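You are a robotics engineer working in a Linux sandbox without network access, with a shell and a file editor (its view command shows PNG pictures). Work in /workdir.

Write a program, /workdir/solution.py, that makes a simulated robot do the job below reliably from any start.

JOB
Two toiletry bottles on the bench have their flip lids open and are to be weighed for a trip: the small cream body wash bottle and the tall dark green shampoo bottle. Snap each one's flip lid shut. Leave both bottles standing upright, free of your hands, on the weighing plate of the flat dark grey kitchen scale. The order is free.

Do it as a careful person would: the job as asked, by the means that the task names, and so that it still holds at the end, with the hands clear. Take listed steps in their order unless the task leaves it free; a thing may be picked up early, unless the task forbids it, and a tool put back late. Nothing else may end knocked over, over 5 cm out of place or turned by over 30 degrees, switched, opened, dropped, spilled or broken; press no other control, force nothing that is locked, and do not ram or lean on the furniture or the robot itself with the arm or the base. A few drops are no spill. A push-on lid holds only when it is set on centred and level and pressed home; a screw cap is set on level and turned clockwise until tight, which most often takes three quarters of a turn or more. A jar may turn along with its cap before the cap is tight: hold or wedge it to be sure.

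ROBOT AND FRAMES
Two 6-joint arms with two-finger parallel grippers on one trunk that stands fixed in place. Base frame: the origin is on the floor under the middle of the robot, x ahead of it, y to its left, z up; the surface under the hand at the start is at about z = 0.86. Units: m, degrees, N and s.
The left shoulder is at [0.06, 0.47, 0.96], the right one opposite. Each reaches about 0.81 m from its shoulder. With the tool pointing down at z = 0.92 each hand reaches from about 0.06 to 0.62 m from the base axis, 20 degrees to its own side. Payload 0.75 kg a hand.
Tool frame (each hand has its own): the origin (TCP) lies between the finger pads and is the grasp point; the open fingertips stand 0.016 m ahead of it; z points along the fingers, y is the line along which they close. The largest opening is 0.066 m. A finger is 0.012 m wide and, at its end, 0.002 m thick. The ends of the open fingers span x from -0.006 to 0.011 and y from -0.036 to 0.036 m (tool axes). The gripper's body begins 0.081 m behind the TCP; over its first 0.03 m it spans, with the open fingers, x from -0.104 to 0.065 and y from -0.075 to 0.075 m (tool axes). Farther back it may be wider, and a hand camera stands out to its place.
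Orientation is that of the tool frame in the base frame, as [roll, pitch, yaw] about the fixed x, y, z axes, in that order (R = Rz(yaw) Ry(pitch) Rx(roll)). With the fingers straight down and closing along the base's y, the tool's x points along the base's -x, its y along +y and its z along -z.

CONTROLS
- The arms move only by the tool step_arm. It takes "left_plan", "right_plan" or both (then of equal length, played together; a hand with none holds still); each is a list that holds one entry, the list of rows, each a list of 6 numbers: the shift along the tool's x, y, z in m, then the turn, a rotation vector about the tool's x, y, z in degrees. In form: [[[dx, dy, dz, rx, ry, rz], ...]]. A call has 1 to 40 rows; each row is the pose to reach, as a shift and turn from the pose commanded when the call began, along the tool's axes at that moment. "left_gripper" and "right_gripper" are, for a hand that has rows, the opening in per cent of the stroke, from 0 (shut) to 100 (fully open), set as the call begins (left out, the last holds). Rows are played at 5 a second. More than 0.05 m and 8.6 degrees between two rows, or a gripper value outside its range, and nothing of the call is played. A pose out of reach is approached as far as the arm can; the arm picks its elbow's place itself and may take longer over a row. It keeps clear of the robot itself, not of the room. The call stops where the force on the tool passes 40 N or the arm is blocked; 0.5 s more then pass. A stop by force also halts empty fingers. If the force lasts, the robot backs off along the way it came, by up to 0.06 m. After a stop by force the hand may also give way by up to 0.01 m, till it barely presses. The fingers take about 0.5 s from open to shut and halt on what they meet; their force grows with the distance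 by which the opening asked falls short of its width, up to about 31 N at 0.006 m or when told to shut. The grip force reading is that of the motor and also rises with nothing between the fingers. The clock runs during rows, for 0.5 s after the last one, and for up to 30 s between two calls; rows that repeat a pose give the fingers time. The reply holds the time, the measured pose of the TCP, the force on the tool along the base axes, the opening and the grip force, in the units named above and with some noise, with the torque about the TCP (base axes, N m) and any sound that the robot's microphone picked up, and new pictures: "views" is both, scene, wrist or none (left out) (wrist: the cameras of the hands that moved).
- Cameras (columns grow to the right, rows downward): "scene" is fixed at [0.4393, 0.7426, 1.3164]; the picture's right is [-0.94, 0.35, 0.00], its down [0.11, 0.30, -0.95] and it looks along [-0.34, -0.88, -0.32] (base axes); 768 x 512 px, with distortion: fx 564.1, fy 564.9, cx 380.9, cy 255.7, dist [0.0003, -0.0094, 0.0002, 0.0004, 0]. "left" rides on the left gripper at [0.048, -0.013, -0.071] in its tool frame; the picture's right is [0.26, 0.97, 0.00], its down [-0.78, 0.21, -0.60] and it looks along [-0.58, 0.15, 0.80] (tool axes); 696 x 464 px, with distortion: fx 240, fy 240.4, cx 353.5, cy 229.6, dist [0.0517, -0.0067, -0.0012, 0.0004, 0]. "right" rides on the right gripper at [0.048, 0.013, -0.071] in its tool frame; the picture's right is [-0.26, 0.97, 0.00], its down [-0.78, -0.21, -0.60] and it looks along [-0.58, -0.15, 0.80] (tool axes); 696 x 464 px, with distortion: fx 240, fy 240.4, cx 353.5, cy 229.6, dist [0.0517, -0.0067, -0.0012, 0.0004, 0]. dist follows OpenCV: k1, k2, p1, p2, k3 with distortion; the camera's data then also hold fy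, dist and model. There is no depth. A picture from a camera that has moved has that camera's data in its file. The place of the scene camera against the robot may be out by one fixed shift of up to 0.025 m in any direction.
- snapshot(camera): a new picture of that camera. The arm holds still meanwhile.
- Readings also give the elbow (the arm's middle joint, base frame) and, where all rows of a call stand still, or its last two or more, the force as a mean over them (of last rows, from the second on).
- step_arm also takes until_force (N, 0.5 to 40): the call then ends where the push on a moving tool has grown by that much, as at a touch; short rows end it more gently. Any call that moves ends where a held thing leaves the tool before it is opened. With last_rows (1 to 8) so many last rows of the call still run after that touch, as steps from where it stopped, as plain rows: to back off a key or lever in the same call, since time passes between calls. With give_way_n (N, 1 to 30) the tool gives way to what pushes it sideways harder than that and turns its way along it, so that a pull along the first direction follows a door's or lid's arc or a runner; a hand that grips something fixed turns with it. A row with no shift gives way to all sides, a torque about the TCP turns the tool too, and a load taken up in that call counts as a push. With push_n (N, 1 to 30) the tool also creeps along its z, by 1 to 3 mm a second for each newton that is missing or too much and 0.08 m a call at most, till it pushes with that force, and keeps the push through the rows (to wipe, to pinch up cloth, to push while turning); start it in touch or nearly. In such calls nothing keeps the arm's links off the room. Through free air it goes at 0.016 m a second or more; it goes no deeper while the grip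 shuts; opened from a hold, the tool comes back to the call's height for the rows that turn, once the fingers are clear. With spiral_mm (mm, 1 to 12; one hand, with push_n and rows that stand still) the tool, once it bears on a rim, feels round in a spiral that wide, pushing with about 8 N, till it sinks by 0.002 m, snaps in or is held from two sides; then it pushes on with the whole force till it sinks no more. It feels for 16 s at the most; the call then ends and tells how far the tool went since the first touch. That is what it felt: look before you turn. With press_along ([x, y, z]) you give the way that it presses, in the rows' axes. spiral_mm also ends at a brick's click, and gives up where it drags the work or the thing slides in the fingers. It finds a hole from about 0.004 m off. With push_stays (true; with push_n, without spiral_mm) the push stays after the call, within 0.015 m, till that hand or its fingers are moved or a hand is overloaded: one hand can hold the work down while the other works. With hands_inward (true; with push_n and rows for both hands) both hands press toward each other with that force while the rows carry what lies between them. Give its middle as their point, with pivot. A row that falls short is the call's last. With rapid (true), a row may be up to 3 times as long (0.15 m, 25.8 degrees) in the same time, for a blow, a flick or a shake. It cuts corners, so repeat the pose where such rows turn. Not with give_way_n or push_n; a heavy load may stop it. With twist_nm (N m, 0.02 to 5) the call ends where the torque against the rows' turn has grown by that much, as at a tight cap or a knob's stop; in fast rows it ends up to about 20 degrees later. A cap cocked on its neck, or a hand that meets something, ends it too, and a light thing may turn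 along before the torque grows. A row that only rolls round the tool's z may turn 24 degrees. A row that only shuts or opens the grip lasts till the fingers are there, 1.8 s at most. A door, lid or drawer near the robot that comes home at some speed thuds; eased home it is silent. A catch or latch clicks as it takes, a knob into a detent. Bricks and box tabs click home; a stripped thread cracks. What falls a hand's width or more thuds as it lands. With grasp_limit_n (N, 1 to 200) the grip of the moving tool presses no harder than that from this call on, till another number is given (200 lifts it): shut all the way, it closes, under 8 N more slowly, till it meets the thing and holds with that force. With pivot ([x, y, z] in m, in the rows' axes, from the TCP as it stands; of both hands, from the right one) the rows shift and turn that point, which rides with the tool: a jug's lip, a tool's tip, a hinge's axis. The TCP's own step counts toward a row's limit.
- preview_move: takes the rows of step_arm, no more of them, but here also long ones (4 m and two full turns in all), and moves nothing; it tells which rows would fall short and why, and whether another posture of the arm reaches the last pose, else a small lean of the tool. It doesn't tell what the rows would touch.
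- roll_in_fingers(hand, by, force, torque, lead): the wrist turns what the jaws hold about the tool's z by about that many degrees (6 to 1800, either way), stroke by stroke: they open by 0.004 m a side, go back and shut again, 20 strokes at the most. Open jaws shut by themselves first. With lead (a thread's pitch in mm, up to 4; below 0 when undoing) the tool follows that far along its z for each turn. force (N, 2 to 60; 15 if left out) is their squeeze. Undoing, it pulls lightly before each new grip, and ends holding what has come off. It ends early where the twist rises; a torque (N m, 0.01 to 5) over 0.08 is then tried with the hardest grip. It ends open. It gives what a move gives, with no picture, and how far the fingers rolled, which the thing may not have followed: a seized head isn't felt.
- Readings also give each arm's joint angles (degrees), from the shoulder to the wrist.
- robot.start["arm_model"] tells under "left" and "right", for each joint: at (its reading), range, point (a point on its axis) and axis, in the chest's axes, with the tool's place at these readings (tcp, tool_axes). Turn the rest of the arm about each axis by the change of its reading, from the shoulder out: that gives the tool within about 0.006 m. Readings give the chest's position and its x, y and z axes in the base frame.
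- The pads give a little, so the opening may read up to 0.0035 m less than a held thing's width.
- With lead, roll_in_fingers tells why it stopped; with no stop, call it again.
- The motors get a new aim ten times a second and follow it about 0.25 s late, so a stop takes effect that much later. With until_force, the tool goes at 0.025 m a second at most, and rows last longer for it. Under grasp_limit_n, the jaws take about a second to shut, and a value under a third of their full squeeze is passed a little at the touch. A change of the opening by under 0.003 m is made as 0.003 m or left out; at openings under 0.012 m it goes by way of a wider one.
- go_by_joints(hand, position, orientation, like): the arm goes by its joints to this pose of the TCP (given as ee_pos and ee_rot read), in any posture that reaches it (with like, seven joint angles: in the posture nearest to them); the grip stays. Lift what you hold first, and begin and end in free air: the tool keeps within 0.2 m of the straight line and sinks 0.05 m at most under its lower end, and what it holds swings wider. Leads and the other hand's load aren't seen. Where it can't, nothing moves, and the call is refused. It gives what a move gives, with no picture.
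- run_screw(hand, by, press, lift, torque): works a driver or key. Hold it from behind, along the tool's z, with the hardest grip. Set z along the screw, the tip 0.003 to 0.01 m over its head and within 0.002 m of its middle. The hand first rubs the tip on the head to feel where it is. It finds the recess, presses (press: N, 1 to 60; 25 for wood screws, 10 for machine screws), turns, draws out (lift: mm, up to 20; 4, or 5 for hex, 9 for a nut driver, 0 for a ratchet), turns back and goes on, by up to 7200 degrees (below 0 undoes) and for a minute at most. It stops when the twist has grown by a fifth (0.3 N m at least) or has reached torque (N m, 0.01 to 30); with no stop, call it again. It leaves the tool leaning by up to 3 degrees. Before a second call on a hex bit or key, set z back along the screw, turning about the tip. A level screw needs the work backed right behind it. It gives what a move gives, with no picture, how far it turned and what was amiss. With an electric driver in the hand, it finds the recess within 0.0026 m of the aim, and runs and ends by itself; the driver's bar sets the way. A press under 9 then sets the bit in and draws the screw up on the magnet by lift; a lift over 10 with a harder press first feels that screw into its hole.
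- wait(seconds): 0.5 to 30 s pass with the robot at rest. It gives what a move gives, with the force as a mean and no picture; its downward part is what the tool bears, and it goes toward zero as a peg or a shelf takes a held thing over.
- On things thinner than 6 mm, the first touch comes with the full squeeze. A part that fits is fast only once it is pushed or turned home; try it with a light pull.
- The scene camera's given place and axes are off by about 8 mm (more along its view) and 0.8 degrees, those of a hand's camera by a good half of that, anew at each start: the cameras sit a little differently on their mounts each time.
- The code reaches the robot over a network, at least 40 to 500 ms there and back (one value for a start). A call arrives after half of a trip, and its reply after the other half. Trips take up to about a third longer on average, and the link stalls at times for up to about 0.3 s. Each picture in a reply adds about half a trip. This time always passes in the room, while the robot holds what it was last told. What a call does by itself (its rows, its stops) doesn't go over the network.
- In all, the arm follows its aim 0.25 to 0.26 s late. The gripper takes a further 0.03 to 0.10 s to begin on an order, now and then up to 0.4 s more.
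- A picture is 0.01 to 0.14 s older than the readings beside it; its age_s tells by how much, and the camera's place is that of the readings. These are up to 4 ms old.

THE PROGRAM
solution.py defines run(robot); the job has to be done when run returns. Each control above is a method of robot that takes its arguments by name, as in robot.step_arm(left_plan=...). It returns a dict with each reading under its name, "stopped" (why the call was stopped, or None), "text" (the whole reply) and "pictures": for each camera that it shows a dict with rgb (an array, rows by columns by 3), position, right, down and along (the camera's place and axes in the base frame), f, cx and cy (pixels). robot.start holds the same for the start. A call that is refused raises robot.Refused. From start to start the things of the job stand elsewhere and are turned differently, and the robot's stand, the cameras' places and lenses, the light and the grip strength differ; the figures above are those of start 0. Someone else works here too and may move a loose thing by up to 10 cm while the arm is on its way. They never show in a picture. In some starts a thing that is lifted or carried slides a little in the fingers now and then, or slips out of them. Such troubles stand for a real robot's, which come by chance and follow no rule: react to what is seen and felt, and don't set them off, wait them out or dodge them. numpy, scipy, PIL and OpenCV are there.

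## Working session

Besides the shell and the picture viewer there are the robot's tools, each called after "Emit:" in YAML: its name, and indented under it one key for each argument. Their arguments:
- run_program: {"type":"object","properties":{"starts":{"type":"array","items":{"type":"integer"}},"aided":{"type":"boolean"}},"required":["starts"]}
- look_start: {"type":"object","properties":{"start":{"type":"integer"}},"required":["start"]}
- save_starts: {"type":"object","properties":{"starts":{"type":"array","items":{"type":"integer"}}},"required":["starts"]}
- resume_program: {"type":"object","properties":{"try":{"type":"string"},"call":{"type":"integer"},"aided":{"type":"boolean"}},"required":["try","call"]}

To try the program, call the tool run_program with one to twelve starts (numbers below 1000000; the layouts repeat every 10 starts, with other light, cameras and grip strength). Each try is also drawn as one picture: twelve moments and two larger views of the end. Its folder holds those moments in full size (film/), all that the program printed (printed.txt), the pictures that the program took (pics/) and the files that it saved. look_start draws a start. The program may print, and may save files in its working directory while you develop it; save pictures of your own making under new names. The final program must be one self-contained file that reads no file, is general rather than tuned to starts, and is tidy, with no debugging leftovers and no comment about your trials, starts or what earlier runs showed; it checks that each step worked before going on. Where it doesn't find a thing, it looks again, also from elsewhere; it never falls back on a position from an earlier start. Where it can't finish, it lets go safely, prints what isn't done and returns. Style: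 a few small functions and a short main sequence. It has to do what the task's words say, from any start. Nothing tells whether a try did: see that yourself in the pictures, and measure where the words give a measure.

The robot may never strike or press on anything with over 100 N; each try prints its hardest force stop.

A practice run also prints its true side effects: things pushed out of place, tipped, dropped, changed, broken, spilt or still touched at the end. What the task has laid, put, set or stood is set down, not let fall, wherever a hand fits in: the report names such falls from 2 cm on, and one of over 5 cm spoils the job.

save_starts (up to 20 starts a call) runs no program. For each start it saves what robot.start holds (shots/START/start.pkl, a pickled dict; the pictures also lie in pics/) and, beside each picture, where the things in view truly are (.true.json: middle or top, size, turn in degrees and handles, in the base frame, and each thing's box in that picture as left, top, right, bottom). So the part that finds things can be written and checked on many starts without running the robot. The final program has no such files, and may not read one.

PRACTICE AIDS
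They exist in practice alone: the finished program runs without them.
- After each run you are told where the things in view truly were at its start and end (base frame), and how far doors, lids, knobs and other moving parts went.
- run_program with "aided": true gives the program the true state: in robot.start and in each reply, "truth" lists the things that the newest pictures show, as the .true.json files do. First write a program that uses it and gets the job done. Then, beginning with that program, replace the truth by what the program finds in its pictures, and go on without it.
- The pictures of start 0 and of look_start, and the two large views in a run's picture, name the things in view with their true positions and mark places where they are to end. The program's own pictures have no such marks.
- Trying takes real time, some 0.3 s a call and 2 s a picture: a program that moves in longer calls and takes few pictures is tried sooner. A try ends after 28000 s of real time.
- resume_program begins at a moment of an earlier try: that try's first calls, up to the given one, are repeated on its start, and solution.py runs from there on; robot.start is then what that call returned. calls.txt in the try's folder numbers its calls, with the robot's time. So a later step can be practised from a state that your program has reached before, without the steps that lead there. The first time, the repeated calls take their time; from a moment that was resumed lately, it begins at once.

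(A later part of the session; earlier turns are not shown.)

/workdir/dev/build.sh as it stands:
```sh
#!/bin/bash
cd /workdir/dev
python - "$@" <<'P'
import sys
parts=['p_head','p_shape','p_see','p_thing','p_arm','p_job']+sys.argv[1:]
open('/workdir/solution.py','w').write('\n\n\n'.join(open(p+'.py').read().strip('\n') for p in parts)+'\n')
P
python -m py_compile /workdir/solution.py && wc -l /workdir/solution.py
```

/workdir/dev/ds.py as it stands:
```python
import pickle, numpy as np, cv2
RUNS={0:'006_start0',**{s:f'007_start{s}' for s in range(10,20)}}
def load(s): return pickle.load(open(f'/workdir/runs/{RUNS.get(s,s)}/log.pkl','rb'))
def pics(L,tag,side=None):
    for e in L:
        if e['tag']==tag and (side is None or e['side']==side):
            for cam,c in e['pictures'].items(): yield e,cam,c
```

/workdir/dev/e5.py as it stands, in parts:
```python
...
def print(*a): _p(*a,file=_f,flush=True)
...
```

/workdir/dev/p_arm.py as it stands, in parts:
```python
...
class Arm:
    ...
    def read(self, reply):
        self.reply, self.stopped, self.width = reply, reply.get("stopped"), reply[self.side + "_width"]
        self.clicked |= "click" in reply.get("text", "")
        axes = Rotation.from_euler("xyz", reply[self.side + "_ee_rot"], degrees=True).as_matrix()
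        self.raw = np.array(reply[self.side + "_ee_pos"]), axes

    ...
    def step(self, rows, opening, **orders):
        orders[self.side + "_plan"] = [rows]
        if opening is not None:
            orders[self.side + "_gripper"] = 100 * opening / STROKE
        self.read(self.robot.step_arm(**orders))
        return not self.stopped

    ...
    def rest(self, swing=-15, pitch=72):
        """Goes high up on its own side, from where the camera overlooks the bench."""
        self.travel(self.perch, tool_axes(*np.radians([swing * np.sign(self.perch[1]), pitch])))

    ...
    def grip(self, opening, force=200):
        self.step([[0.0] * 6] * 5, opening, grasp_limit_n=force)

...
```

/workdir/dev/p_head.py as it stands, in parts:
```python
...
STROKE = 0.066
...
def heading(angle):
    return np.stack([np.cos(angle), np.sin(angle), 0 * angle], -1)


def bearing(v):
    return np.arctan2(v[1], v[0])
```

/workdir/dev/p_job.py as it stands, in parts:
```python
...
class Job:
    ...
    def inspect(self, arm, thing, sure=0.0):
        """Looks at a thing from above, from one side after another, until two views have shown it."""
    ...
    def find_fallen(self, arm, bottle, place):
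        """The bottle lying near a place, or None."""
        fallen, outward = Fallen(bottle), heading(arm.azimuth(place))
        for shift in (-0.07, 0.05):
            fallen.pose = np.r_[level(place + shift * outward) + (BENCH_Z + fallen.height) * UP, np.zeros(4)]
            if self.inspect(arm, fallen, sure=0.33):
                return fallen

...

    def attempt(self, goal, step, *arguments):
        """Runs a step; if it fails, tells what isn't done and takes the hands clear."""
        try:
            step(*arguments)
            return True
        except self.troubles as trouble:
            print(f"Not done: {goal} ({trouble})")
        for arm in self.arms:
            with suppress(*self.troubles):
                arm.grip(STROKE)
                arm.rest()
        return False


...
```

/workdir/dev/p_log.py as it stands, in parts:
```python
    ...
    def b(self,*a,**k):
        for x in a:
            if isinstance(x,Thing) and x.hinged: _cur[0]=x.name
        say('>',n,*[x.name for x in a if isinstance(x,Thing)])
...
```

```bash
cd /workdir/dev; python - <<'E'
t=open('p_job.py').read()
t=t.replace("if self.inspect(arm, fallen, sure=0.33):","if self.inspect(arm, fallen, sure=0.3):")
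a=t.index('    def attempt(self')
t=t[:a]+'''    def attempt(self, step, *arguments):
        """Runs a step. If it fails, takes the hands clear and gives the reason."""
        try:
            return step(*arguments)
        except self.troubles as trouble:
            for arm in self.arms:
                with suppress(*self.troubles):
                    arm.grip(STROKE)
                    arm.rest()
            return trouble


def run(robot):
    job = Job(robot)
    trouble = job.attempt(job.survey)
    if trouble:
        print(f"Not done: shutting and weighing both bottles ({trouble})")
        return
    for bottle in job.bottles:
        job.attempt(job.finish, bottle)
    for bottle in reversed(job.bottles):
        trouble = job.attempt(job.recheck, bottle)
        if trouble:
            print(f"Not done: shutting and weighing the {bottle.name} ({trouble})")
'''
open('p_job.py','w').write(t)
E
cat > moved.py <<'E'
import pickle,glob,sys,numpy as np
from lib import *
n=0
for f in sorted(glob.glob('/workdir/runs/*/log.pkl')):
    try: L=pickle.load(open(f,'rb'))
    except Exception: continue
    if not L or not isinstance(L[0],dict) or not L[-1].get('truth'): continue
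    n+=1; last={}
    for i,e in enumerate(L):
        for name,t in e.get('truth',{}).items():
            if any(k in name for k in('lid','jaw','button','pan','clothespin','battery','pod')) or 'centre' not in t: continue
            c=np.array(t['centre'])
            if name in last and np.linalg.norm(c-last[name])>.02:
                d=np.linalg.norm(e['raw'][0]-c)
                if not('bottle' in name and (e['width']<.05 or t['tilt']>20 or d<.15 and last[name][2]>c[2]+.005 or c[2]>last[name][2]+.005)): print(f.split('/')[3],i,name,last[name],c,'t',e['clock'],'hand',e['side'],e['raw'][0].round(2))
            last[name]=c
print(n,'runs')
E
python moved.py | cut -c1-170 | tail -40
```

```text
Traceback (most recent call last):
  File "/workdir/dev/moved.py", line 7, in <module>
    if not L or not isinstance(L[0],dict) or not L[-1].get('truth'): continue
                                                 ^^^^^^^^^
AttributeError: 'list' object has no attribute 'get'
```

```bash
cd /workdir/dev; sed -i "s/not isinstance(L\[0\],dict) or not L\[-1\].get('truth')/not all(isinstance(x,dict) for x in L) or not isinstance(L[-1].get('truth'),dict) or not L[-1]['truth']/" moved.py; python moved.py | cut -c1-170 | tail -40
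```

```text
Traceback (most recent call last):
  File "/workdir/dev/moved.py", line 14, in <module>
    d=np.linalg.norm(e['raw'][0]-c)
                     ~^^^^^^^
KeyError: 'raw'
```

```bash
cd /workdir/dev; sed -i "s/or not L\[-1\]\['truth'\]:/or not L[-1]['truth'] or 'clock' not in L[-1] or 'raw' not in L[-1]:/" moved.py; python moved.py | cut -c1-170 | tail -40
```

```text
010_start31 44 body wash bottle [0.339 0.396 0.955] [0.434 0.155 0.953] t 47.7 hand right [ 0.28 -0.27  1.29]
010_start33 28 body wash bottle [0.413 0.382 0.951] [0.438 0.198 0.956] t 51.9 hand right [ 0.27 -0.25  1.29]
010_start34 27 body wash bottle [0.315 0.341 0.954] [0.325 0.053 0.954] t 44.4 hand right [ 0.27 -0.26  1.28]
010_start37 29 body wash bottle [0.446 0.313 0.956] [0.485 0.104 0.953] t 64.7 hand right [ 0.26 -0.27  1.28]
010_start37 59 shampoo bottle [ 0.471 -0.062  0.977] [0.419 0.032 0.981] t 178.4 hand left [0.28 0.27 1.28]
010_start39 27 body wash bottle [0.519 0.268 0.952] [0.538 0.098 0.954] t 52.2 hand right [ 0.26 -0.29  1.28]
011_start44 51 shampoo bottle [ 0.376 -0.012  0.999] [ 0.378 -0.012  0.976] t 250.3 hand right [ 0.35 -0.04  1.12]
011_start48 51 shampoo bottle [ 0.528 -0.155  0.998] [ 0.531 -0.153  0.976] t 286.7 hand right [ 0.5  -0.18  1.12]
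012_start51 50 shampoo bottle [0.374 0.095 1.   ] [0.373 0.091 0.976] t 252.8 hand right [0.35 0.06 1.12]
012_start52 50 shampoo bottle [0.373 0.049 0.996] [0.376 0.053 0.976] t 262.4 hand right [0.35 0.02 1.13]
012_start54 49 shampoo bottle [ 0.38  -0.011  0.998] [ 0.376 -0.01   0.976] t 274.2 hand right [ 0.35 -0.03  1.13]
012_start56 52 shampoo bottle [ 0.577 -0.001  0.997] [ 0.571 -0.001  0.976] t 301.5 hand right [ 0.53 -0.03  1.12]
012_start57 53 shampoo bottle [0.424 0.06  0.997] [0.422 0.066 0.976] t 277.3 hand right [0.41 0.03 1.15]
012_start57 72 shampoo bottle [0.421 0.046 0.998] [0.421 0.044 0.976] t 362.0 hand right [0.4  0.01 1.12]
012_start59 30 body wash bottle [0.516 0.269 0.958] [0.519 0.252 0.923] t 181.0 hand left [0.48 0.24 1.07]
012_start65 74 shampoo bottle [0.356 0.026 1.002] [0.373 0.047 0.976] t 383.7 hand right [0.35 0.   1.12]
014_start57 64 shampoo bottle [0.42  0.044 0.998] [0.425 0.046 0.976] t 325.5 hand right [0.4  0.01 1.13]
014_start71 50 shampoo bottle [0.375 0.095 0.999] [0.375 0.093 0.976] t 260.3 hand right [0.36 0.06 1.13]
014_start73 50 shampoo bottle [0.376 0.146 0.997] [0.375 0.143 0.976] t 251.4 hand right [0.35 0.1  1.13]
014_start74 51 shampoo bottle [ 0.375 -0.012  1.002] [ 0.379 -0.013  0.976] t 295.4 hand right [ 0.35 -0.04  1.12]
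014_start76 57 shampoo bottle [ 0.577 -0.004  1.   ] [ 0.575 -0.008  0.976] t 337.1 hand right [ 0.54 -0.03  1.13]
014_start78 51 shampoo bottle [ 0.534 -0.152  0.998] [ 0.534 -0.151  0.976] t 245.8 hand right [ 0.51 -0.18  1.13]
014_start80 50 shampoo bottle [0.324 0.045 1.   ] [0.321 0.047 0.976] t 265.5 hand right [0.31 0.01 1.12]
014_start87 53 shampoo bottle [0.425 0.046 1.002] [0.426 0.049 0.976] t 249.8 hand right [0.4  0.01 1.13]
016_start113 30 peg tray [ 0.58  -0.225  0.872] [ 0.599 -0.278  0.872] t 185.6 hand right [ 0.41 -0.17  1.18]
017_start117 80 shampoo bottle [0.426 0.05  0.996] [0.423 0.05  0.976] t 488.9 hand right [0.4  0.02 1.14]
017_start122 58 shampoo bottle [0.378 0.044 1.001] [0.378 0.047 0.976] t 367.9 hand right [0.35 0.01 1.12]
018_start117 29 shampoo bottle [ 0.473 -0.056  0.995] [ 0.467 -0.048  0.958] t 162.9 hand right [ 0.44 -0.06  1.15]
018_start117 44 shampoo bottle [0.424 0.044 1.   ] [0.421 0.044 0.976] t 217.3 hand right [0.4  0.01 1.14]
018_start121 61 shampoo bottle [0.375 0.099 0.998] [0.37  0.092 0.976] t 448.0 hand right [0.35 0.06 1.14]
018_start124 29 shampoo bottle [ 0.358 -0.168  0.997] [ 0.359 -0.117  0.958] t 156.5 hand right [ 0.35 -0.07  1.15]
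018_start124 48 shampoo bottle [ 0.376 -0.01   1.   ] [ 0.377 -0.006  0.976] t 247.9 hand right [ 0.35 -0.03  1.13]
018_start125 59 shampoo bottle [0.374 0.047 1.002] [0.376 0.047 0.976] t 458.1 hand right [0.35 0.01 1.12]
019_start132 71 shampoo bottle [0.371 0.051 0.996] [0.37  0.047 0.976] t 533.3 hand right [0.34 0.01 1.13]
019_start133 75 shampoo bottle [0.374 0.149 0.998] [0.37  0.145 0.976] t 562.8 hand right [0.35 0.11 1.14]
019_start134 78 shampoo bottle [ 0.38  -0.013  1.002] [ 0.38  -0.014  0.976] t 607.9 hand right [ 0.35 -0.05  1.13]
019_start135 77 shampoo bottle [0.375 0.046 1.005] [0.377 0.047 0.976] t 506.4 hand right [0.36 0.01 1.13]
019_start137 98 shampoo bottle [0.426 0.047 0.998] [0.423 0.041 0.976] t 612.6 hand right [0.39 0.01 1.14]
019_start138 89 shampoo bottle [ 0.528 -0.153  0.998] [ 0.524 -0.154  0.976] t 735.4 hand right [ 0.49 -0.18  1.13]
74 runs
```

```bash
cd /workdir/dev; python - <<'E'
t=open('moved.py').read()
a=t.index("                if not('bottle'"); b=t.index(": print(")
t=t[:a]+"                if 'bottle' not in name or abs(c[2]-last[name][2])<.0015 and t['foot_top_z'][0]<.863"+t[b:]
open('moved.py','w').write(t)
E
python moved.py | cut -c1-170 | tail -20; grep -A12 "LOOK 50 " ../runs/018_start129/log.txt | sed 's/, /,/g; s/  */ /g; s/ off \[.*//' | cut -c1-170 | head -14; grep -n -i "someone\|moved" ../runs/018_start129/*.txt | head
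```

```text
016_start113 30 peg tray [ 0.58  -0.225  0.872] [ 0.599 -0.278  0.872] t 185.6 hand right [ 0.41 -0.17  1.18]
017_start117 53 shampoo bottle [ 0.457 -0.172  0.885] [ 0.435 -0.169  0.885] t 359.4 hand right [ 0.43 -0.12  1.17]
018_start129 51 body wash bottle [0.401 0.291 0.879] [0.458 0.297 0.879] t 405.3 hand left [0.32 0.21 0.96]
018_start129 52 body wash bottle [0.458 0.297 0.879] [0.48  0.302 0.879] t 428.1 hand left [0.37 0.22 0.96]
74 runs
 LOOK 50 l body wash fallen0 0.32 [0.3516,0.2426,0.8779] tilt [2.5,-1.3] yaw 224 lid 0.0 | T [0.401,0.291] [0.86,0.898] tilt 90 yaw 44 lid 0.1
 > stand_up body wash
 > approach body wash
 axes swing,pitch,roll [82.0,50.0,0.0] lean 0.0 hinge rel -180 strain 0.0
 mv l 401.5 [0.272,0.165,1.13] err [-2.3,-1.8,1.1] 0.8 w 0.0659 F [-5.0,16.0,-10.0] 
 mv l 405.3 [0.316,0.208,0.963] err [0.1,1.5,0.9] 0.6 w 0.0659 F [-0.0,-3.0,6.0] 
 search 51 body wash (np.float64(0.26),'[0.561,0.1923,0.8973] tilt [3.5,0.8] yaw 120 lid 0.0')
 search 51 body wash (np.float64(0.28),'[0.4659,0.3279,0.8883] tilt [-8.3,6.0] yaw 48 lid 0.0')
 LOOK 51 l body wash fallen0 0.34 [0.404,0.2542,0.8764] tilt [2.1,-0.1] yaw 222 lid 0.0 | T [0.458,0.297] [0.858,0.9] tilt 89 yaw 43 lid 0.1
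 axes swing,pitch,roll [74.0,50.0,0.0] lean -0.0 hinge rel -180 strain 0.0
 mv l 422.5 [0.273,0.167,1.13] err [-1.8,-1.1,-0.4] 0.7 w 0.0659 F [-4.0,17.0,-10.0] 
 mv l 424.3 [0.321,0.18,1.13] err [-0.2,0.9,-0.4] 0.3 w 0.0659 F [-7.0,12.0,-8.0] 
 mv l 428.1 [0.367,0.221,0.962] err [1.1,0.6,1.3] 0.4 w 0.0659 F [0.0,-3.0,6.0] 
```

```bash
cd /workdir/dev; cat > p_shift.py <<'E'
# dev only: shifts beliefs as if things had been moved
_run0=run
def run(robot):
    rng=np.random.default_rng(int(robot.start['pictures']['left']['rgb'].sum()))
    approach,transfer,n=Job.approach,Job.transfer,[0,0]; when=set(rng.choice(4,2,replace=False)); which=rng.integers(2)
    def approach2(self,arm,b,choose,aim):
        if n[0] in when:
            d=rng.uniform(.04,.1)*heading(bearing(choose(arm,b)[:,2])+rng.uniform(-1.9,1.9)); b.pose=b.pose-np.r_[d,0,0,rng.uniform(-.4,.4),0]; print('SHIFT',n[0],d.round(2)[:2])
        n[0]+=1; return approach(self,arm,b,choose,aim)
    def transfer2(self,arm,b,helper,seen):
        if n[1]==which==0:
            d=np.r_[rng.uniform(.03,.09)*heading(rng.uniform(0,6.28)),0,0,0,0]; self.scale.pose=self.scale.pose-d; seen=seen if seen is None else seen-d; print('SCALE',d.round(2)[:2])
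        n[1]+=1; return transfer(self,arm,b,helper,seen)
    Job.approach,Job.transfer=approach2,transfer2
    _run0(robot)
E
./build.sh p_shift p_log
```

```text
1054 /workdir/solution.py
```

Emit:
run_program:
  starts: [141,142,143,144,145,146,147,148,149,150]
  aided: true

```text
start 141: the program ran to its end; ended at 498 s after 218 calls; force stops 0; side effects: none; picture: runs/020_start141/film.png
truly, at the start (base frame, m): body wash bottle flip lid middle [0.353, 0.393, 1.002], turned to 110.0 degrees (shut 0.0, open 150.0); body wash bottle middle [0.331, 0.402, 0.923], turned -111.0 degrees; kitchen scale pan top [0.4, 0.122, 0.878], turned 180.0 degrees; shampoo bottle flip lid middle [0.341, -0.058, 1.072], turned to 110.0 degrees (shut 0.0, open 150.0); shampoo bottle middle [0.365, -0.058, 0.958], turned 89.0 degrees; kitchen scale tare button middle [0.345, 0.226, 0.879], slid to -0.0 (shut 0.0, open 0.002); kitchen scale middle [0.4, 0.14, 0.869], turned 180.0 degrees; clothespin middle [0.533, -0.321, 0.869], turned -89.0 degrees; clothespin jaw middle [0.553, -0.322, 0.869], turned to -0.0 degrees (shut 0.0, open 14.0); clothespin middle [0.561, -0.325, 0.869], turned -88.0 degrees; clothespin jaw middle [0.581, -0.317, 0.869], turned to -0.0 degrees (shut 0.0, open 14.0); clothespin middle [0.589, -0.32, 0.869], turned -87.0 degrees; clothespin jaw middle [0.609, -0.32, 0.869], turned to -0.0 degrees (shut 0.0, open 14.0); peg tray middle [0.58, -0.275, 0.872], turned -90.0 degrees
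truly, at the end (base frame, m): body wash bottle flip lid middle [0.429, 0.15, 1.009], turned to -0.0 degrees (shut 0.0, open 150.0); body wash bottle middle [0.43, 0.15, 0.941], turned -105.0 degrees; kitchen scale pan top [0.4, 0.122, 0.878], turned 180.0 degrees; shampoo bottle flip lid middle [0.371, 0.097, 1.079], turned to 0.0 degrees (shut 0.0, open 150.0); shampoo bottle middle [0.371, 0.097, 0.976], turned 118.0 degrees; kitchen scale tare button middle [0.345, 0.226, 0.879], slid to -0.0 (shut 0.0, open 0.002); kitchen scale middle [0.4, 0.14, 0.869], turned 180.0 degrees
truly, parts that move: body wash bottle flip lid turns from 0 (shut) to 150 (open) degrees: 110 at the start, 0 to 110.1 on the way, -0 at the end; shampoo bottle flip lid turns from 0 (shut) to 150 (open) degrees: 110 at the start, -0 to 110 on the way, 0 at the end; kitchen scale tare button slides from 0 (shut) to 2 (open) mm: -0 at the start, -0 to -0 on the way, -0 at the end; clothespin jaw turns from 0 (shut) to 14 (open) degrees: -0 at the start, -0 to -0 on the way, -0 at the end; clothespin jaw turns from 0 (shut) to 14 (open) degrees: -0 at the start, -0 to -0 on the way, -0 at the end; clothespin jaw turns from 0 (shut) to 14 (open) degrees: -0 at the start, -0 to -0 on the way, -0 at the end; clothespin jaw turns from 0 (shut) to 14 (open) degrees: -0 at the start, -0 to -0 on the way, -0 at the end; clothespin jaw turns from 0 (shut) to 14 (open) degrees: -0 at the start, -0 to -0 on the way, -0 at the end
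SHIFT 0 [ 0.04 -0.06]
SHIFT 2 [-0.06  0.02]

start 142: the program ran to its end; ended at 409 s after 189 calls; force stops 0; side effects: none; picture: runs/020_start142/film.png
truly, at the start (base frame, m): body wash bottle flip lid middle [0.403, 0.31, 1.002], turned to 110.0 degrees (shut 0.0, open 150.0); body wash bottle middle [0.379, 0.313, 0.923], turned -97.0 degrees; kitchen scale pan top [0.4, 0.072, 0.878], turned 180.0 degrees; shampoo bottle flip lid middle [0.354, -0.094, 1.072], turned to 110.0 degrees (shut 0.0, open 150.0); shampoo bottle middle [0.338, -0.076, 0.958], turned -138.0 degrees; kitchen scale tare button middle [0.345, 0.176, 0.879], slid to -0.0 (shut 0.0, open 0.002); kitchen scale middle [0.4, 0.09, 0.869], turned 180.0 degrees; clothespin jaw middle [0.525, -0.368, 0.869], turned to -0.0 degrees (shut 0.0, open 14.0); clothespin middle [0.533, -0.371, 0.869], turned -89.0 degrees; clothespin jaw middle [0.553, -0.372, 0.869], turned to -0.0 degrees (shut 0.0, open 14.0); clothespin middle [0.561, -0.375, 0.869], turned -88.0 degrees; clothespin jaw middle [0.525, -0.277, 0.869], turned to -0.0 degrees (shut 0.0, open 14.0); clothespin jaw middle [0.581, -0.367, 0.869], turned to -0.0 degrees (shut 0.0, open 14.0); clothespin middle [0.533, -0.28, 0.869], turned -86.0 degrees; clothespin middle [0.589, -0.37, 0.869], turned -87.0 degrees; peg tray middle [0.58, -0.325, 0.872], turned -90.0 degrees
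truly, at the end (base frame, m): body wash bottle flip lid middle [0.425, 0.103, 1.009], turned to -0.0 degrees (shut 0.0, open 150.0); body wash bottle middle [0.426, 0.103, 0.941], turned -118.0 degrees; kitchen scale pan top [0.4, 0.072, 0.878], turned 180.0 degrees; shampoo bottle flip lid middle [0.374, 0.051, 1.079], turned to 0.0 degrees (shut 0.0, open 150.0); shampoo bottle middle [0.374, 0.05, 0.976], turned -173.0 degrees; kitchen scale tare button middle [0.345, 0.176, 0.879], slid to -0.0 (shut 0.0, open 0.002)
truly, parts that move: body wash bottle flip lid turns from 0 (shut) to 150 (open) degrees: 110 at the start, -0 to 110 on the way, -0 at the end; shampoo bottle flip lid turns from 0 (shut) to 150 (open) degrees: 110 at the start, -0 to 110 on the way, 0 at the end; kitchen scale tare button slides from 0 (shut) to 2 (open) mm: -0 at the start, -0 to -0 on the way, -0 at the end; clothespin jaw turns from 0 (shut) to 14 (open) degrees: -0 at the start, -0 to -0 on the way, -0 at the end; clothespin jaw turns from 0 (shut) to 14 (open) degrees: -0 at the start, -0 to -0 on the way, -0 at the end; clothespin jaw turns from 0 (shut) to 14 (open) degrees: -0 at the start, -0 to -0 on the way, -0 at the end; clothespin jaw turns from 0 (shut) to 14 (open) degrees: -0 at the start, -0 to -0 on the way, -0 at the end; clothespin jaw turns from 0 (shut) to 14 (open) degrees: -0 at the start, -0 to -0 on the way, -0 at the end
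SHIFT 1 [ 0.04 -0.02]
SCALE [ 0.   -0.03]
SHIFT 2 [0.01 0.07]

start 143: the program ran to its end; ended at 417 s after 223 calls; force stops 0; side effects: none; picture: runs/020_start143/film.png
truly, at the start (base frame, m): body wash bottle flip lid middle [0.389, 0.384, 1.002], turned to 110.0 degrees (shut 0.0, open 150.0); body wash bottle middle [0.413, 0.382, 0.923], turned 85.0 degrees; kitchen scale pan top [0.4, 0.172, 0.878], turned 180.0 degrees; shampoo bottle flip lid middle [0.386, -0.117, 1.072], turned to 110.0 degrees (shut 0.0, open 150.0); shampoo bottle middle [0.408, -0.108, 0.958], turned 112.0 degrees; kitchen scale tare button middle [0.345, 0.276, 0.879], slid to -0.0 (shut 0.0, open 0.002); kitchen scale middle [0.4, 0.19, 0.869], turned 180.0 degrees; clothespin jaw middle [0.525, -0.268, 0.869], turned to -0.0 degrees (shut 0.0, open 14.0); clothespin middle [0.533, -0.271, 0.869], turned -89.0 degrees; clothespin jaw middle [0.553, -0.272, 0.869], turned to -0.0 degrees (shut 0.0, open 14.0); clothespin middle [0.561, -0.275, 0.869], turned -88.0 degrees; laundry pod middle [0.548, 0.078, 0.873], turned -92.0 degrees
truly, at the end (base frame, m): body wash bottle flip lid middle [0.432, 0.2, 1.009], turned to -0.0 degrees (shut 0.0, open 150.0); body wash bottle middle [0.432, 0.2, 0.941], turned 61.0 degrees; kitchen scale pan top [0.4, 0.172, 0.878], turned 180.0 degrees; shampoo bottle flip lid middle [0.371, 0.141, 1.079], turned to -0.0 degrees (shut 0.0, open 150.0); shampoo bottle middle [0.371, 0.14, 0.976], turned 146.0 degrees; kitchen scale tare button middle [0.345, 0.276, 0.879], slid to -0.0 (shut 0.0, open 0.002); kitchen scale middle [0.4, 0.19, 0.869], turned 180.0 degrees
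truly, parts that move: body wash bottle flip lid turns from 0 (shut) to 150 (open) degrees: 110 at the start, -0 to 110 on the way, -0 at the end; shampoo bottle flip lid turns from 0 (shut) to 150 (open) degrees: 110 at the start, 0 to 110 on the way, -0 at the end; kitchen scale tare button slides from 0 (shut) to 2 (open) mm: -0 at the start, -0 to -0 on the way, -0 at the end; clothespin jaw turns from 0 (shut) to 14 (open) degrees: -0 at the start, -0 to -0 on the way, -0 at the end; clothespin jaw turns from 0 (shut) to 14 (open) degrees: -0 at the start, -0 to -0 on the way, -0 at the end; clothespin jaw turns from 0 (shut) to 14 (open) degrees: -0 at the start, -0 to -0 on the way, -0 at the end; clothespin jaw turns from 0 (shut) to 14 (open) degrees: -0 at the start, -0 to -0 on the way, -0 at the end; clothespin jaw turns from 0 (shut) to 14 (open) degrees: -0 at the start, -0 to -0 on the way, -0 at the end
SHIFT 0 [ 0.03 -0.06]
SCALE [-0.05  0.01]
SHIFT 3 [0.03 0.09]

start 144: the program ran to its end; ended at 359 s after 178 calls; force stops 0; side effects: none; picture: runs/020_start144/film.png
truly, at the start (base frame, m): body wash bottle flip lid middle [0.322, 0.362, 1.002], turned to 110.0 degrees (shut 0.0, open 150.0); body wash bottle middle [0.315, 0.339, 0.923], turned -17.0 degrees; kitchen scale pan top [0.35, 0.022, 0.878], turned 180.0 degrees; shampoo bottle flip lid middle [0.355, -0.142, 1.072], turned to 110.0 degrees (shut 0.0, open 150.0); shampoo bottle middle [0.359, -0.166, 0.958], turned 10.0 degrees; kitchen scale tare button middle [0.295, 0.126, 0.879], slid to -0.0 (shut 0.0, open 0.002); clothespin jaw middle [0.475, -0.418, 0.869], turned to -0.0 degrees (shut 0.0, open 14.0); clothespin middle [0.483, -0.421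, 0.869], turned -89.0 degrees; clothespin jaw middle [0.503, -0.422, 0.869], turned to -0.0 degrees (shut 0.0, open 14.0); clothespin middle [0.511, -0.425, 0.869], turned -88.0 degrees; clothespin middle [0.483, -0.33, 0.869], turned -86.0 degrees; clothespin jaw middle [0.531, -0.417, 0.869], turned to -0.0 degrees (shut 0.0, open 14.0); clothespin middle [0.539, -0.42, 0.869], turned -87.0 degrees; kitchen scale middle [0.35, 0.04, 0.869], turned 180.0 degrees; clothespin jaw middle [0.503, -0.322, 0.869], turned to -0.0 degrees (shut 0.0, open 14.0); peg tray middle [0.53, -0.375, 0.872], turned -90.0 degrees
truly, at the end (base frame, m): body wash bottle flip lid middle [0.323, 0.05, 1.009], turned to -0.0 degrees (shut 0.0, open 150.0); body wash bottle middle [0.323, 0.05, 0.941], turned -6.0 degrees; kitchen scale pan top [0.35, 0.022, 0.878], turned -180.0 degrees; shampoo bottle flip lid middle [0.376, -0.009, 1.079], turned to 0.0 degrees (shut 0.0, open 150.0); shampoo bottle middle [0.376, -0.008, 0.976], turned -11.0 degrees; kitchen scale tare button middle [0.295, 0.126, 0.879], slid to -0.0 (shut 0.0, open 0.002)
truly, parts that move: body wash bottle flip lid turns from 0 (shut) to 150 (open) degrees: 110 at the start, 0 to 110 on the way, -0 at the end; shampoo bottle flip lid turns from 0 (shut) to 150 (open) degrees: 110 at the start, -0 to 110 on the way, 0 at the end; kitchen scale tare button slides from 0 (shut) to 2 (open) mm: -0 at the start, -0 to -0 on the way, -0 at the end; clothespin jaw turns from 0 (shut) to 14 (open) degrees: -0 at the start, -0 to -0 on the way, -0 at the end; clothespin jaw turns from 0 (shut) to 14 (open) degrees: -0 at the start, -0 to -0 on the way, -0 at the end; clothespin jaw turns from 0 (shut) to 14 (open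) degrees: -0 at the start, -0 to -0 on the way, -0 at the end; clothespin jaw turns from 0 (shut) to 14 (open) degrees: -0 at the start, -0 to -0 on the way, -0 at the end; clothespin jaw turns from 0 (shut) to 14 (open) degrees: -0 at the start, -0 to -0 on the way, -0 at the end
SHIFT 0 [ 0.05 -0.08]
SHIFT 3 [-0.03  0.07]

start 145: the program ran to its end; ended at 419 s after 187 calls; force stops 0; side effects: none; picture: runs/020_start145/film.png
truly, at the start (base frame, m): body wash bottle flip lid middle [0.471, 0.261, 1.002], turned to 110.0 degrees (shut 0.0, open 150.0); body wash bottle middle [0.447, 0.256, 0.923], turned -79.0 degrees; kitchen scale pan top [0.4, 0.072, 0.878], turned 180.0 degrees; shampoo bottle flip lid middle [0.299, -0.214, 1.072], turned to 110.0 degrees (shut 0.0, open 150.0); shampoo bottle middle [0.321, -0.204, 0.958], turned 115.0 degrees; clothespin middle [0.533, -0.371, 0.869], turned -89.0 degrees; clothespin jaw middle [0.553, -0.372, 0.869], turned to -0.0 degrees (shut 0.0, open 14.0); clothespin middle [0.561, -0.375, 0.869], turned -88.0 degrees; rechargeable battery middle [0.56, 0.627, 0.889], turned -90.0 degrees; kitchen scale tare button middle [0.345, 0.176, 0.879], slid to -0.0 (shut 0.0, open 0.002); clothespin jaw middle [0.581, -0.367, 0.869], turned to -0.0 degrees (shut 0.0, open 14.0); yellow washcloth middle [0.593, 0.463, 0.863], its own corners [[0.498, 0.55, 0.863], [0.505, 0.373, 0.863], [0.682, 0.379, 0.864], [0.676, 0.555, 0.863]], 100% lying open; rechargeable battery middle [0.56, 0.66, 0.889], turned -90.0 degrees; clothespin middle [0.589, -0.37, 0.869], turned -87.0 degrees; peg tray middle [0.58, -0.325, 0.872], turned -90.0 degrees; rechargeable battery middle [0.6, 0.627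, 0.889], turned -90.0 degrees
truly, at the end (base frame, m): body wash bottle flip lid middle [0.429, 0.097, 1.009], turned to -0.0 degrees (shut 0.0, open 150.0); body wash bottle middle [0.43, 0.096, 0.941], turned -112.0 degrees; kitchen scale pan top [0.4, 0.072, 0.878], turned 180.0 degrees; shampoo bottle flip lid middle [0.374, 0.04, 1.079], turned to -0.0 degrees (shut 0.0, open 150.0); shampoo bottle middle [0.373, 0.04, 0.976], turned 130.0 degrees; kitchen scale tare button middle [0.345, 0.176, 0.879], slid to -0.0 (shut 0.0, open 0.002)
truly, parts that move: body wash bottle flip lid turns from 0 (shut) to 150 (open) degrees: 110 at the start, 0 to 110 on the way, -0 at the end; shampoo bottle flip lid turns from 0 (shut) to 150 (open) degrees: 110 at the start, -0 to 110 on the way, -0 at the end; clothespin jaw turns from 0 (shut) to 14 (open) degrees: -0 at the start, -0 to -0 on the way, -0 at the end; kitchen scale tare button slides from 0 (shut) to 2 (open) mm: -0 at the start, -0 to -0 on the way, -0 at the end; clothespin jaw turns from 0 (shut) to 14 (open) degrees: -0 at the start, -0 to -0 on the way, -0 at the end; clothespin jaw turns from 0 (shut) to 14 (open) degrees: -0 at the start, -0 to -0 on the way, -0 at the end; clothespin jaw turns from 0 (shut) to 14 (open) degrees: -0 at the start, -0 to -0 on the way, -0 at the end; clothespin jaw turns from 0 (shut) to 14 (open) degrees: -0 at the start, -0 to -0 on the way, -0 at the end
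SHIFT 0 [0.07 0.05]
SCALE [0.04 0.02]
SHIFT 3 [ 0.06 -0.04]

start 146: the program ran to its end; ended at 410 s after 211 calls; force stops 0; side effects: none; picture: runs/020_start146/film.png
truly, at the start (base frame, m): body wash bottle flip lid middle [0.524, 0.271, 1.002], turned to 110.0 degrees (shut 0.0, open 150.0); body wash bottle middle [0.527, 0.295, 0.923], turned 173.0 degrees; kitchen scale pan top [0.55, 0.022, 0.878], turned 180.0 degrees; shampoo bottle flip lid middle [0.608, -0.28, 1.072], turned to 110.0 degrees (shut 0.0, open 150.0); shampoo bottle middle [0.595, -0.3, 0.958], turned -33.0 degrees; kitchen scale tare button middle [0.495, 0.126, 0.879], slid to -0.0 (shut 0.0, open 0.002); kitchen scale middle [0.55, 0.04, 0.869], turned 180.0 degrees
truly, at the end (base frame, m): body wash bottle flip lid middle [0.521, 0.048, 1.009], turned to -0.0 degrees (shut 0.0, open 150.0); body wash bottle middle [0.521, 0.047, 0.941], turned -153.0 degrees; kitchen scale pan top [0.55, 0.022, 0.878], turned 180.0 degrees; shampoo bottle flip lid middle [0.583, 0.001, 1.079], turned to 0.0 degrees (shut 0.0, open 150.0); shampoo bottle middle [0.582, 0.001, 0.976], turned 19.0 degrees
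truly, parts that move: body wash bottle flip lid turns from 0 (shut) to 150 (open) degrees: 110 at the start, 0 to 110 on the way, -0 at the end; shampoo bottle flip lid turns from 0 (shut) to 150 (open) degrees: 110 at the start, -0 to 110 on the way, 0 at the end; kitchen scale tare button slides from 0 (shut) to 2 (open) mm: -0 at the start, -0 to -0 on the way, -0 at the end; middle bench drawer slides from 0 (shut) to 360 (open) mm: 0 at the start, 0 to 0 on the way, 0 at the end; clothespin jaw turns from 0 (shut) to 14 (open) degrees: -0 at the start, -0 to -0 on the way, -0 at the end; clothespin jaw turns from 0 (shut) to 14 (open) degrees: -0 at the start, -0 to -0 on the way, -0 at the end; clothespin jaw turns from 0 (shut) to 14 (open) degrees: -0 at the start, -0 to -0 on the way, -0 at the end; clothespin jaw turns from 0 (shut) to 14 (open) degrees: -0 at the start, -0 to -0 on the way, -0 at the end
SHIFT 2 [ 0.07 -0.04]
SHIFT 3 [0.05 0.08]

start 147: the program ran to its end; ended at 380 s after 187 calls; force stops 0; side effects: none; picture: runs/020_start147/film.png
truly, at the start (base frame, m): body wash bottle flip lid middle [0.454, 0.334, 1.002], turned to 110.0 degrees (shut 0.0, open 150.0); body wash bottle middle [0.443, 0.312, 0.923], turned -26.0 degrees; kitchen scale pan top [0.45, 0.072, 0.878], turned 180.0 degrees; shampoo bottle flip lid middle [0.474, -0.036, 1.072], turned to 110.0 degrees (shut 0.0, open 150.0); shampoo bottle middle [0.473, -0.06, 0.958], turned -2.0 degrees; kitchen scale tare button middle [0.395, 0.176, 0.879], slid to -0.0 (shut 0.0, open 0.002); kitchen scale middle [0.45, 0.09, 0.869], turned 180.0 degrees; clothespin jaw middle [0.575, -0.368, 0.869], turned to -0.0 degrees (shut 0.0, open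 14.0); clothespin middle [0.583, -0.371, 0.869], turned -89.0 degrees; clothespin jaw middle [0.603, -0.372, 0.869], turned to -0.0 degrees (shut 0.0, open 14.0); clothespin middle [0.611, -0.375, 0.869], turned -88.0 degrees; clothespin jaw middle [0.575, -0.277, 0.869], turned to -0.0 degrees (shut 0.0, open 14.0); clothespin middle [0.583, -0.28, 0.869], turned -86.0 degrees
truly, at the end (base frame, m): body wash bottle flip lid middle [0.477, 0.101, 1.009], turned to -0.0 degrees (shut 0.0, open 150.0); body wash bottle middle [0.477, 0.102, 0.941], turned 11.0 degrees; kitchen scale pan top [0.45, 0.072, 0.878], turned 180.0 degrees; shampoo bottle flip lid middle [0.423, 0.044, 1.079], turned to -0.0 degrees (shut 0.0, open 150.0); shampoo bottle middle [0.423, 0.044, 0.976], turned -15.0 degrees; kitchen scale tare button middle [0.395, 0.176, 0.879], slid to -0.0 (shut 0.0, open 0.002)
truly, parts that move: body wash bottle flip lid turns from 0 (shut) to 150 (open) degrees: 110 at the start, 0 to 110 on the way, -0 at the end; shampoo bottle flip lid turns from 0 (shut) to 150 (open) degrees: 110 at the start, 0 to 110 on the way, -0 at the end; kitchen scale tare button slides from 0 (shut) to 2 (open) mm: -0 at the start, -0 to -0 on the way, -0 at the end; clothespin jaw turns from 0 (shut) to 14 (open) degrees: -0 at the start, -0 to -0 on the way, -0 at the end; clothespin jaw turns from 0 (shut) to 14 (open) degrees: -0 at the start, -0 to -0 on the way, -0 at the end; clothespin jaw turns from 0 (shut) to 14 (open) degrees: -0 at the start, -0 to -0 on the way, -0 at the end; middle bench drawer slides from 0 (shut) to 360 (open) mm: 0 at the start, 0 to 0 on the way, 0 at the end; clothespin jaw turns from 0 (shut) to 14 (open) degrees: -0 at the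 start, -0 to -0 on the way, -0 at the end
SHIFT 1 [ 0.09 -0.04]
SHIFT 3 [0.06 0.05]

start 148: the program ran to its end; ended at 374 s after 199 calls; force stops 0; side effects: none; picture: runs/020_start148/film.png
truly, at the start (base frame, m): body wash bottle flip lid middle [0.459, 0.1, 1.002], turned to 110.0 degrees (shut 0.0, open 150.0); body wash bottle middle [0.469, 0.122, 0.923], turned 154.0 degrees; kitchen scale pan top [0.5, -0.128, 0.878], turned 180.0 degrees; shampoo bottle flip lid middle [0.464, -0.315, 1.072], turned to 110.0 degrees (shut 0.0, open 150.0); shampoo bottle middle [0.467, -0.291, 0.958], turned 174.0 degrees; kitchen scale tare button middle [0.445, -0.024, 0.879], slid to -0.0 (shut 0.0, open 0.002); kitchen scale middle [0.5, -0.11, 0.869], turned 180.0 degrees
truly, at the end (base frame, m): body wash bottle flip lid middle [0.473, -0.1, 1.009], turned to 0.0 degrees (shut 0.0, open 150.0); body wash bottle middle [0.472, -0.1, 0.941], turned 79.0 degrees; kitchen scale pan top [0.5, -0.128, 0.878], turned 180.0 degrees; shampoo bottle flip lid middle [0.527, -0.153, 1.079], turned to -0.0 degrees (shut 0.0, open 150.0); shampoo bottle middle [0.527, -0.154, 0.976], turned 160.0 degrees
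truly, parts that move: body wash bottle flip lid turns from 0 (shut) to 150 (open) degrees: 110 at the start, 0 to 110 on the way, 0 at the end; shampoo bottle flip lid turns from 0 (shut) to 150 (open) degrees: 110 at the start, 0 to 110 on the way, -0 at the end; kitchen scale tare button slides from 0 (shut) to 2 (open) mm: -0 at the start, -0 to -0 on the way, -0 at the end; middle bench drawer slides from 0 (shut) to 360 (open) mm: 0 at the start, 0 to 0 on the way, 0 at the end; clothespin jaw turns from 0 (shut) to 14 (open) degrees: -0 at the start, -0 to -0 on the way, -0 at the end; clothespin jaw turns from 0 (shut) to 14 (open) degrees: -0 at the start, -0 to -0 on the way, -0 at the end; clothespin jaw turns from 0 (shut) to 14 (open) degrees: -0 at the start, -0 to -0 on the way, -0 at the end; clothespin jaw turns from 0 (shut) to 14 (open) degrees: -0 at the start, -0 to -0 on the way, -0 at the end
SHIFT 1 [0.06 0.01]
SHIFT 3 [0.06 0.04]

start 149: the program ran to its end; ended at 422 s after 178 calls; force stops 0; side effects: none; picture: runs/020_start149/film.png
truly, at the start (base frame, m): body wash bottle flip lid middle [0.501, 0.257, 1.002], turned to 110.0 degrees (shut 0.0, open 150.0); body wash bottle middle [0.522, 0.269, 0.923], turned 121.0 degrees; kitchen scale pan top [0.5, 0.072, 0.878], turned 180.0 degrees; shampoo bottle flip lid middle [0.512, -0.226, 1.072], turned to 110.0 degrees (shut 0.0, open 150.0); shampoo bottle middle [0.512, -0.202, 0.958], turned -180.0 degrees; kitchen scale tare button middle [0.445, 0.176, 0.879], slid to -0.0 (shut 0.0, open 0.002)
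truly, at the end (base frame, m): body wash bottle flip lid middle [0.531, 0.101, 1.009], turned to -0.0 degrees (shut 0.0, open 150.0); body wash bottle middle [0.53, 0.101, 0.941], turned 88.0 degrees; kitchen scale pan top [0.5, 0.072, 0.878], turned 180.0 degrees; shampoo bottle flip lid middle [0.475, 0.045, 1.079], turned to -0.0 degrees (shut 0.0, open 150.0); shampoo bottle middle [0.475, 0.044, 0.976], turned 179.0 degrees; kitchen scale tare button middle [0.445, 0.176, 0.879], slid to -0.0 (shut 0.0, open 0.002)
truly, parts that move: body wash bottle flip lid turns from 0 (shut) to 150 (open) degrees: 110 at the start, -0 to 110 on the way, -0 at the end; shampoo bottle flip lid turns from 0 (shut) to 150 (open) degrees: 110 at the start, -0 to 110 on the way, -0 at the end; kitchen scale tare button slides from 0 (shut) to 2 (open) mm: -0 at the start, -0 to -0 on the way, -0 at the end; middle bench drawer slides from 0 (shut) to 360 (open) mm: 0 at the start, 0 to 0 on the way, 0 at the end; clothespin jaw turns from 0 (shut) to 14 (open) degrees: -0 at the start, -0 to -0 on the way, -0 at the end; clothespin jaw turns from 0 (shut) to 14 (open) degrees: -0 at the start, -0 to -0 on the way, -0 at the end; clothespin jaw turns from 0 (shut) to 14 (open) degrees: -0 at the start, -0 to -0 on the way, -0 at the end; clothespin jaw turns from 0 (shut) to 14 (open) degrees: -0 at the start, -0 to -0 on the way, -0 at the end
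SHIFT 1 [-0.01 -0.06]
SCALE [-0.03  0.04]
SHIFT 2 [-0.03 -0.07]

start 150: the program ran to its end; ended at 522 s after 266 calls; force stops 0; side effects: none; picture: runs/020_start150/film.png
truly, at the start (base frame, m): body wash bottle flip lid middle [0.314, 0.333, 1.002], turned to 110.0 degrees (shut 0.0, open 150.0); body wash bottle middle [0.32, 0.31, 0.923], turned 15.0 degrees; kitchen scale pan top [0.35, 0.072, 0.878], turned 180.0 degrees; shampoo bottle flip lid middle [0.334, -0.097, 1.072], turned to 110.0 degrees (shut 0.0, open 150.0); shampoo bottle middle [0.327, -0.074, 0.958], turned -162.0 degrees; kitchen scale tare button middle [0.295, 0.176, 0.879], slid to -0.0 (shut 0.0, open 0.002); clothespin middle [0.483, -0.371, 0.869], turned -89.0 degrees; clothespin jaw middle [0.503, -0.372, 0.869], turned to -0.0 degrees (shut 0.0, open 14.0); clothespin middle [0.511, -0.375, 0.869], turned -88.0 degrees; clothespin jaw middle [0.531, -0.367, 0.869], turned to -0.0 degrees (shut 0.0, open 14.0); kitchen scale middle [0.35, 0.09, 0.869], turned 180.0 degrees; clothespin jaw middle [0.475, -0.277, 0.869], turned to -0.0 degrees (shut 0.0, open 14.0); clothespin middle [0.539, -0.37, 0.869], turned -87.0 degrees; clothespin middle [0.483, -0.28, 0.869], turned -86.0 degrees; peg tray middle [0.53, -0.325, 0.872], turned -90.0 degrees; clothespin jaw middle [0.559, -0.37, 0.869], turned to -0.0 degrees (shut 0.0, open 14.0)
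truly, at the end (base frame, m): body wash bottle flip lid middle [0.383, 0.1, 1.009], turned to -0.0 degrees (shut 0.0, open 150.0); body wash bottle middle [0.383, 0.101, 0.941], turned 30.0 degrees; kitchen scale pan top [0.35, 0.072, 0.878], turned 180.0 degrees; shampoo bottle flip lid middle [0.323, 0.044, 1.079], turned to 0.0 degrees (shut 0.0, open 150.0); shampoo bottle middle [0.323, 0.044, 0.976], turned -174.0 degrees; kitchen scale tare button middle [0.295, 0.176, 0.879], slid to -0.0 (shut 0.0, open 0.002)
truly, parts that move: body wash bottle flip lid turns from 0 (shut) to 150 (open) degrees: 110 at the start, -0 to 110 on the way, -0 at the end; shampoo bottle flip lid turns from 0 (shut) to 150 (open) degrees: 110 at the start, -0 to 110 on the way, 0 at the end; kitchen scale tare button slides from 0 (shut) to 2 (open) mm: -0 at the start, -0 to -0 on the way, -0 at the end; clothespin jaw turns from 0 (shut) to 14 (open) degrees: -0 at the start, -0 to -0 on the way, -0 at the end; clothespin jaw turns from 0 (shut) to 14 (open) degrees: -0 at the start, -0 to -0 on the way, -0 at the end; clothespin jaw turns from 0 (shut) to 14 (open) degrees: -0 at the start, -0 to -0 on the way, -0 at the end; clothespin jaw turns from 0 (shut) to 14 (open) degrees: -0 at the start, -0 to -0 on the way, -0 at the end; clothespin jaw turns from 0 (shut) to 14 (open) degrees: -0 at the start, -0 to -0 on the way, -0 at the end
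SHIFT 0 [-0.    0.04]
SHIFT 1 [ 0.04 -0.06]
```

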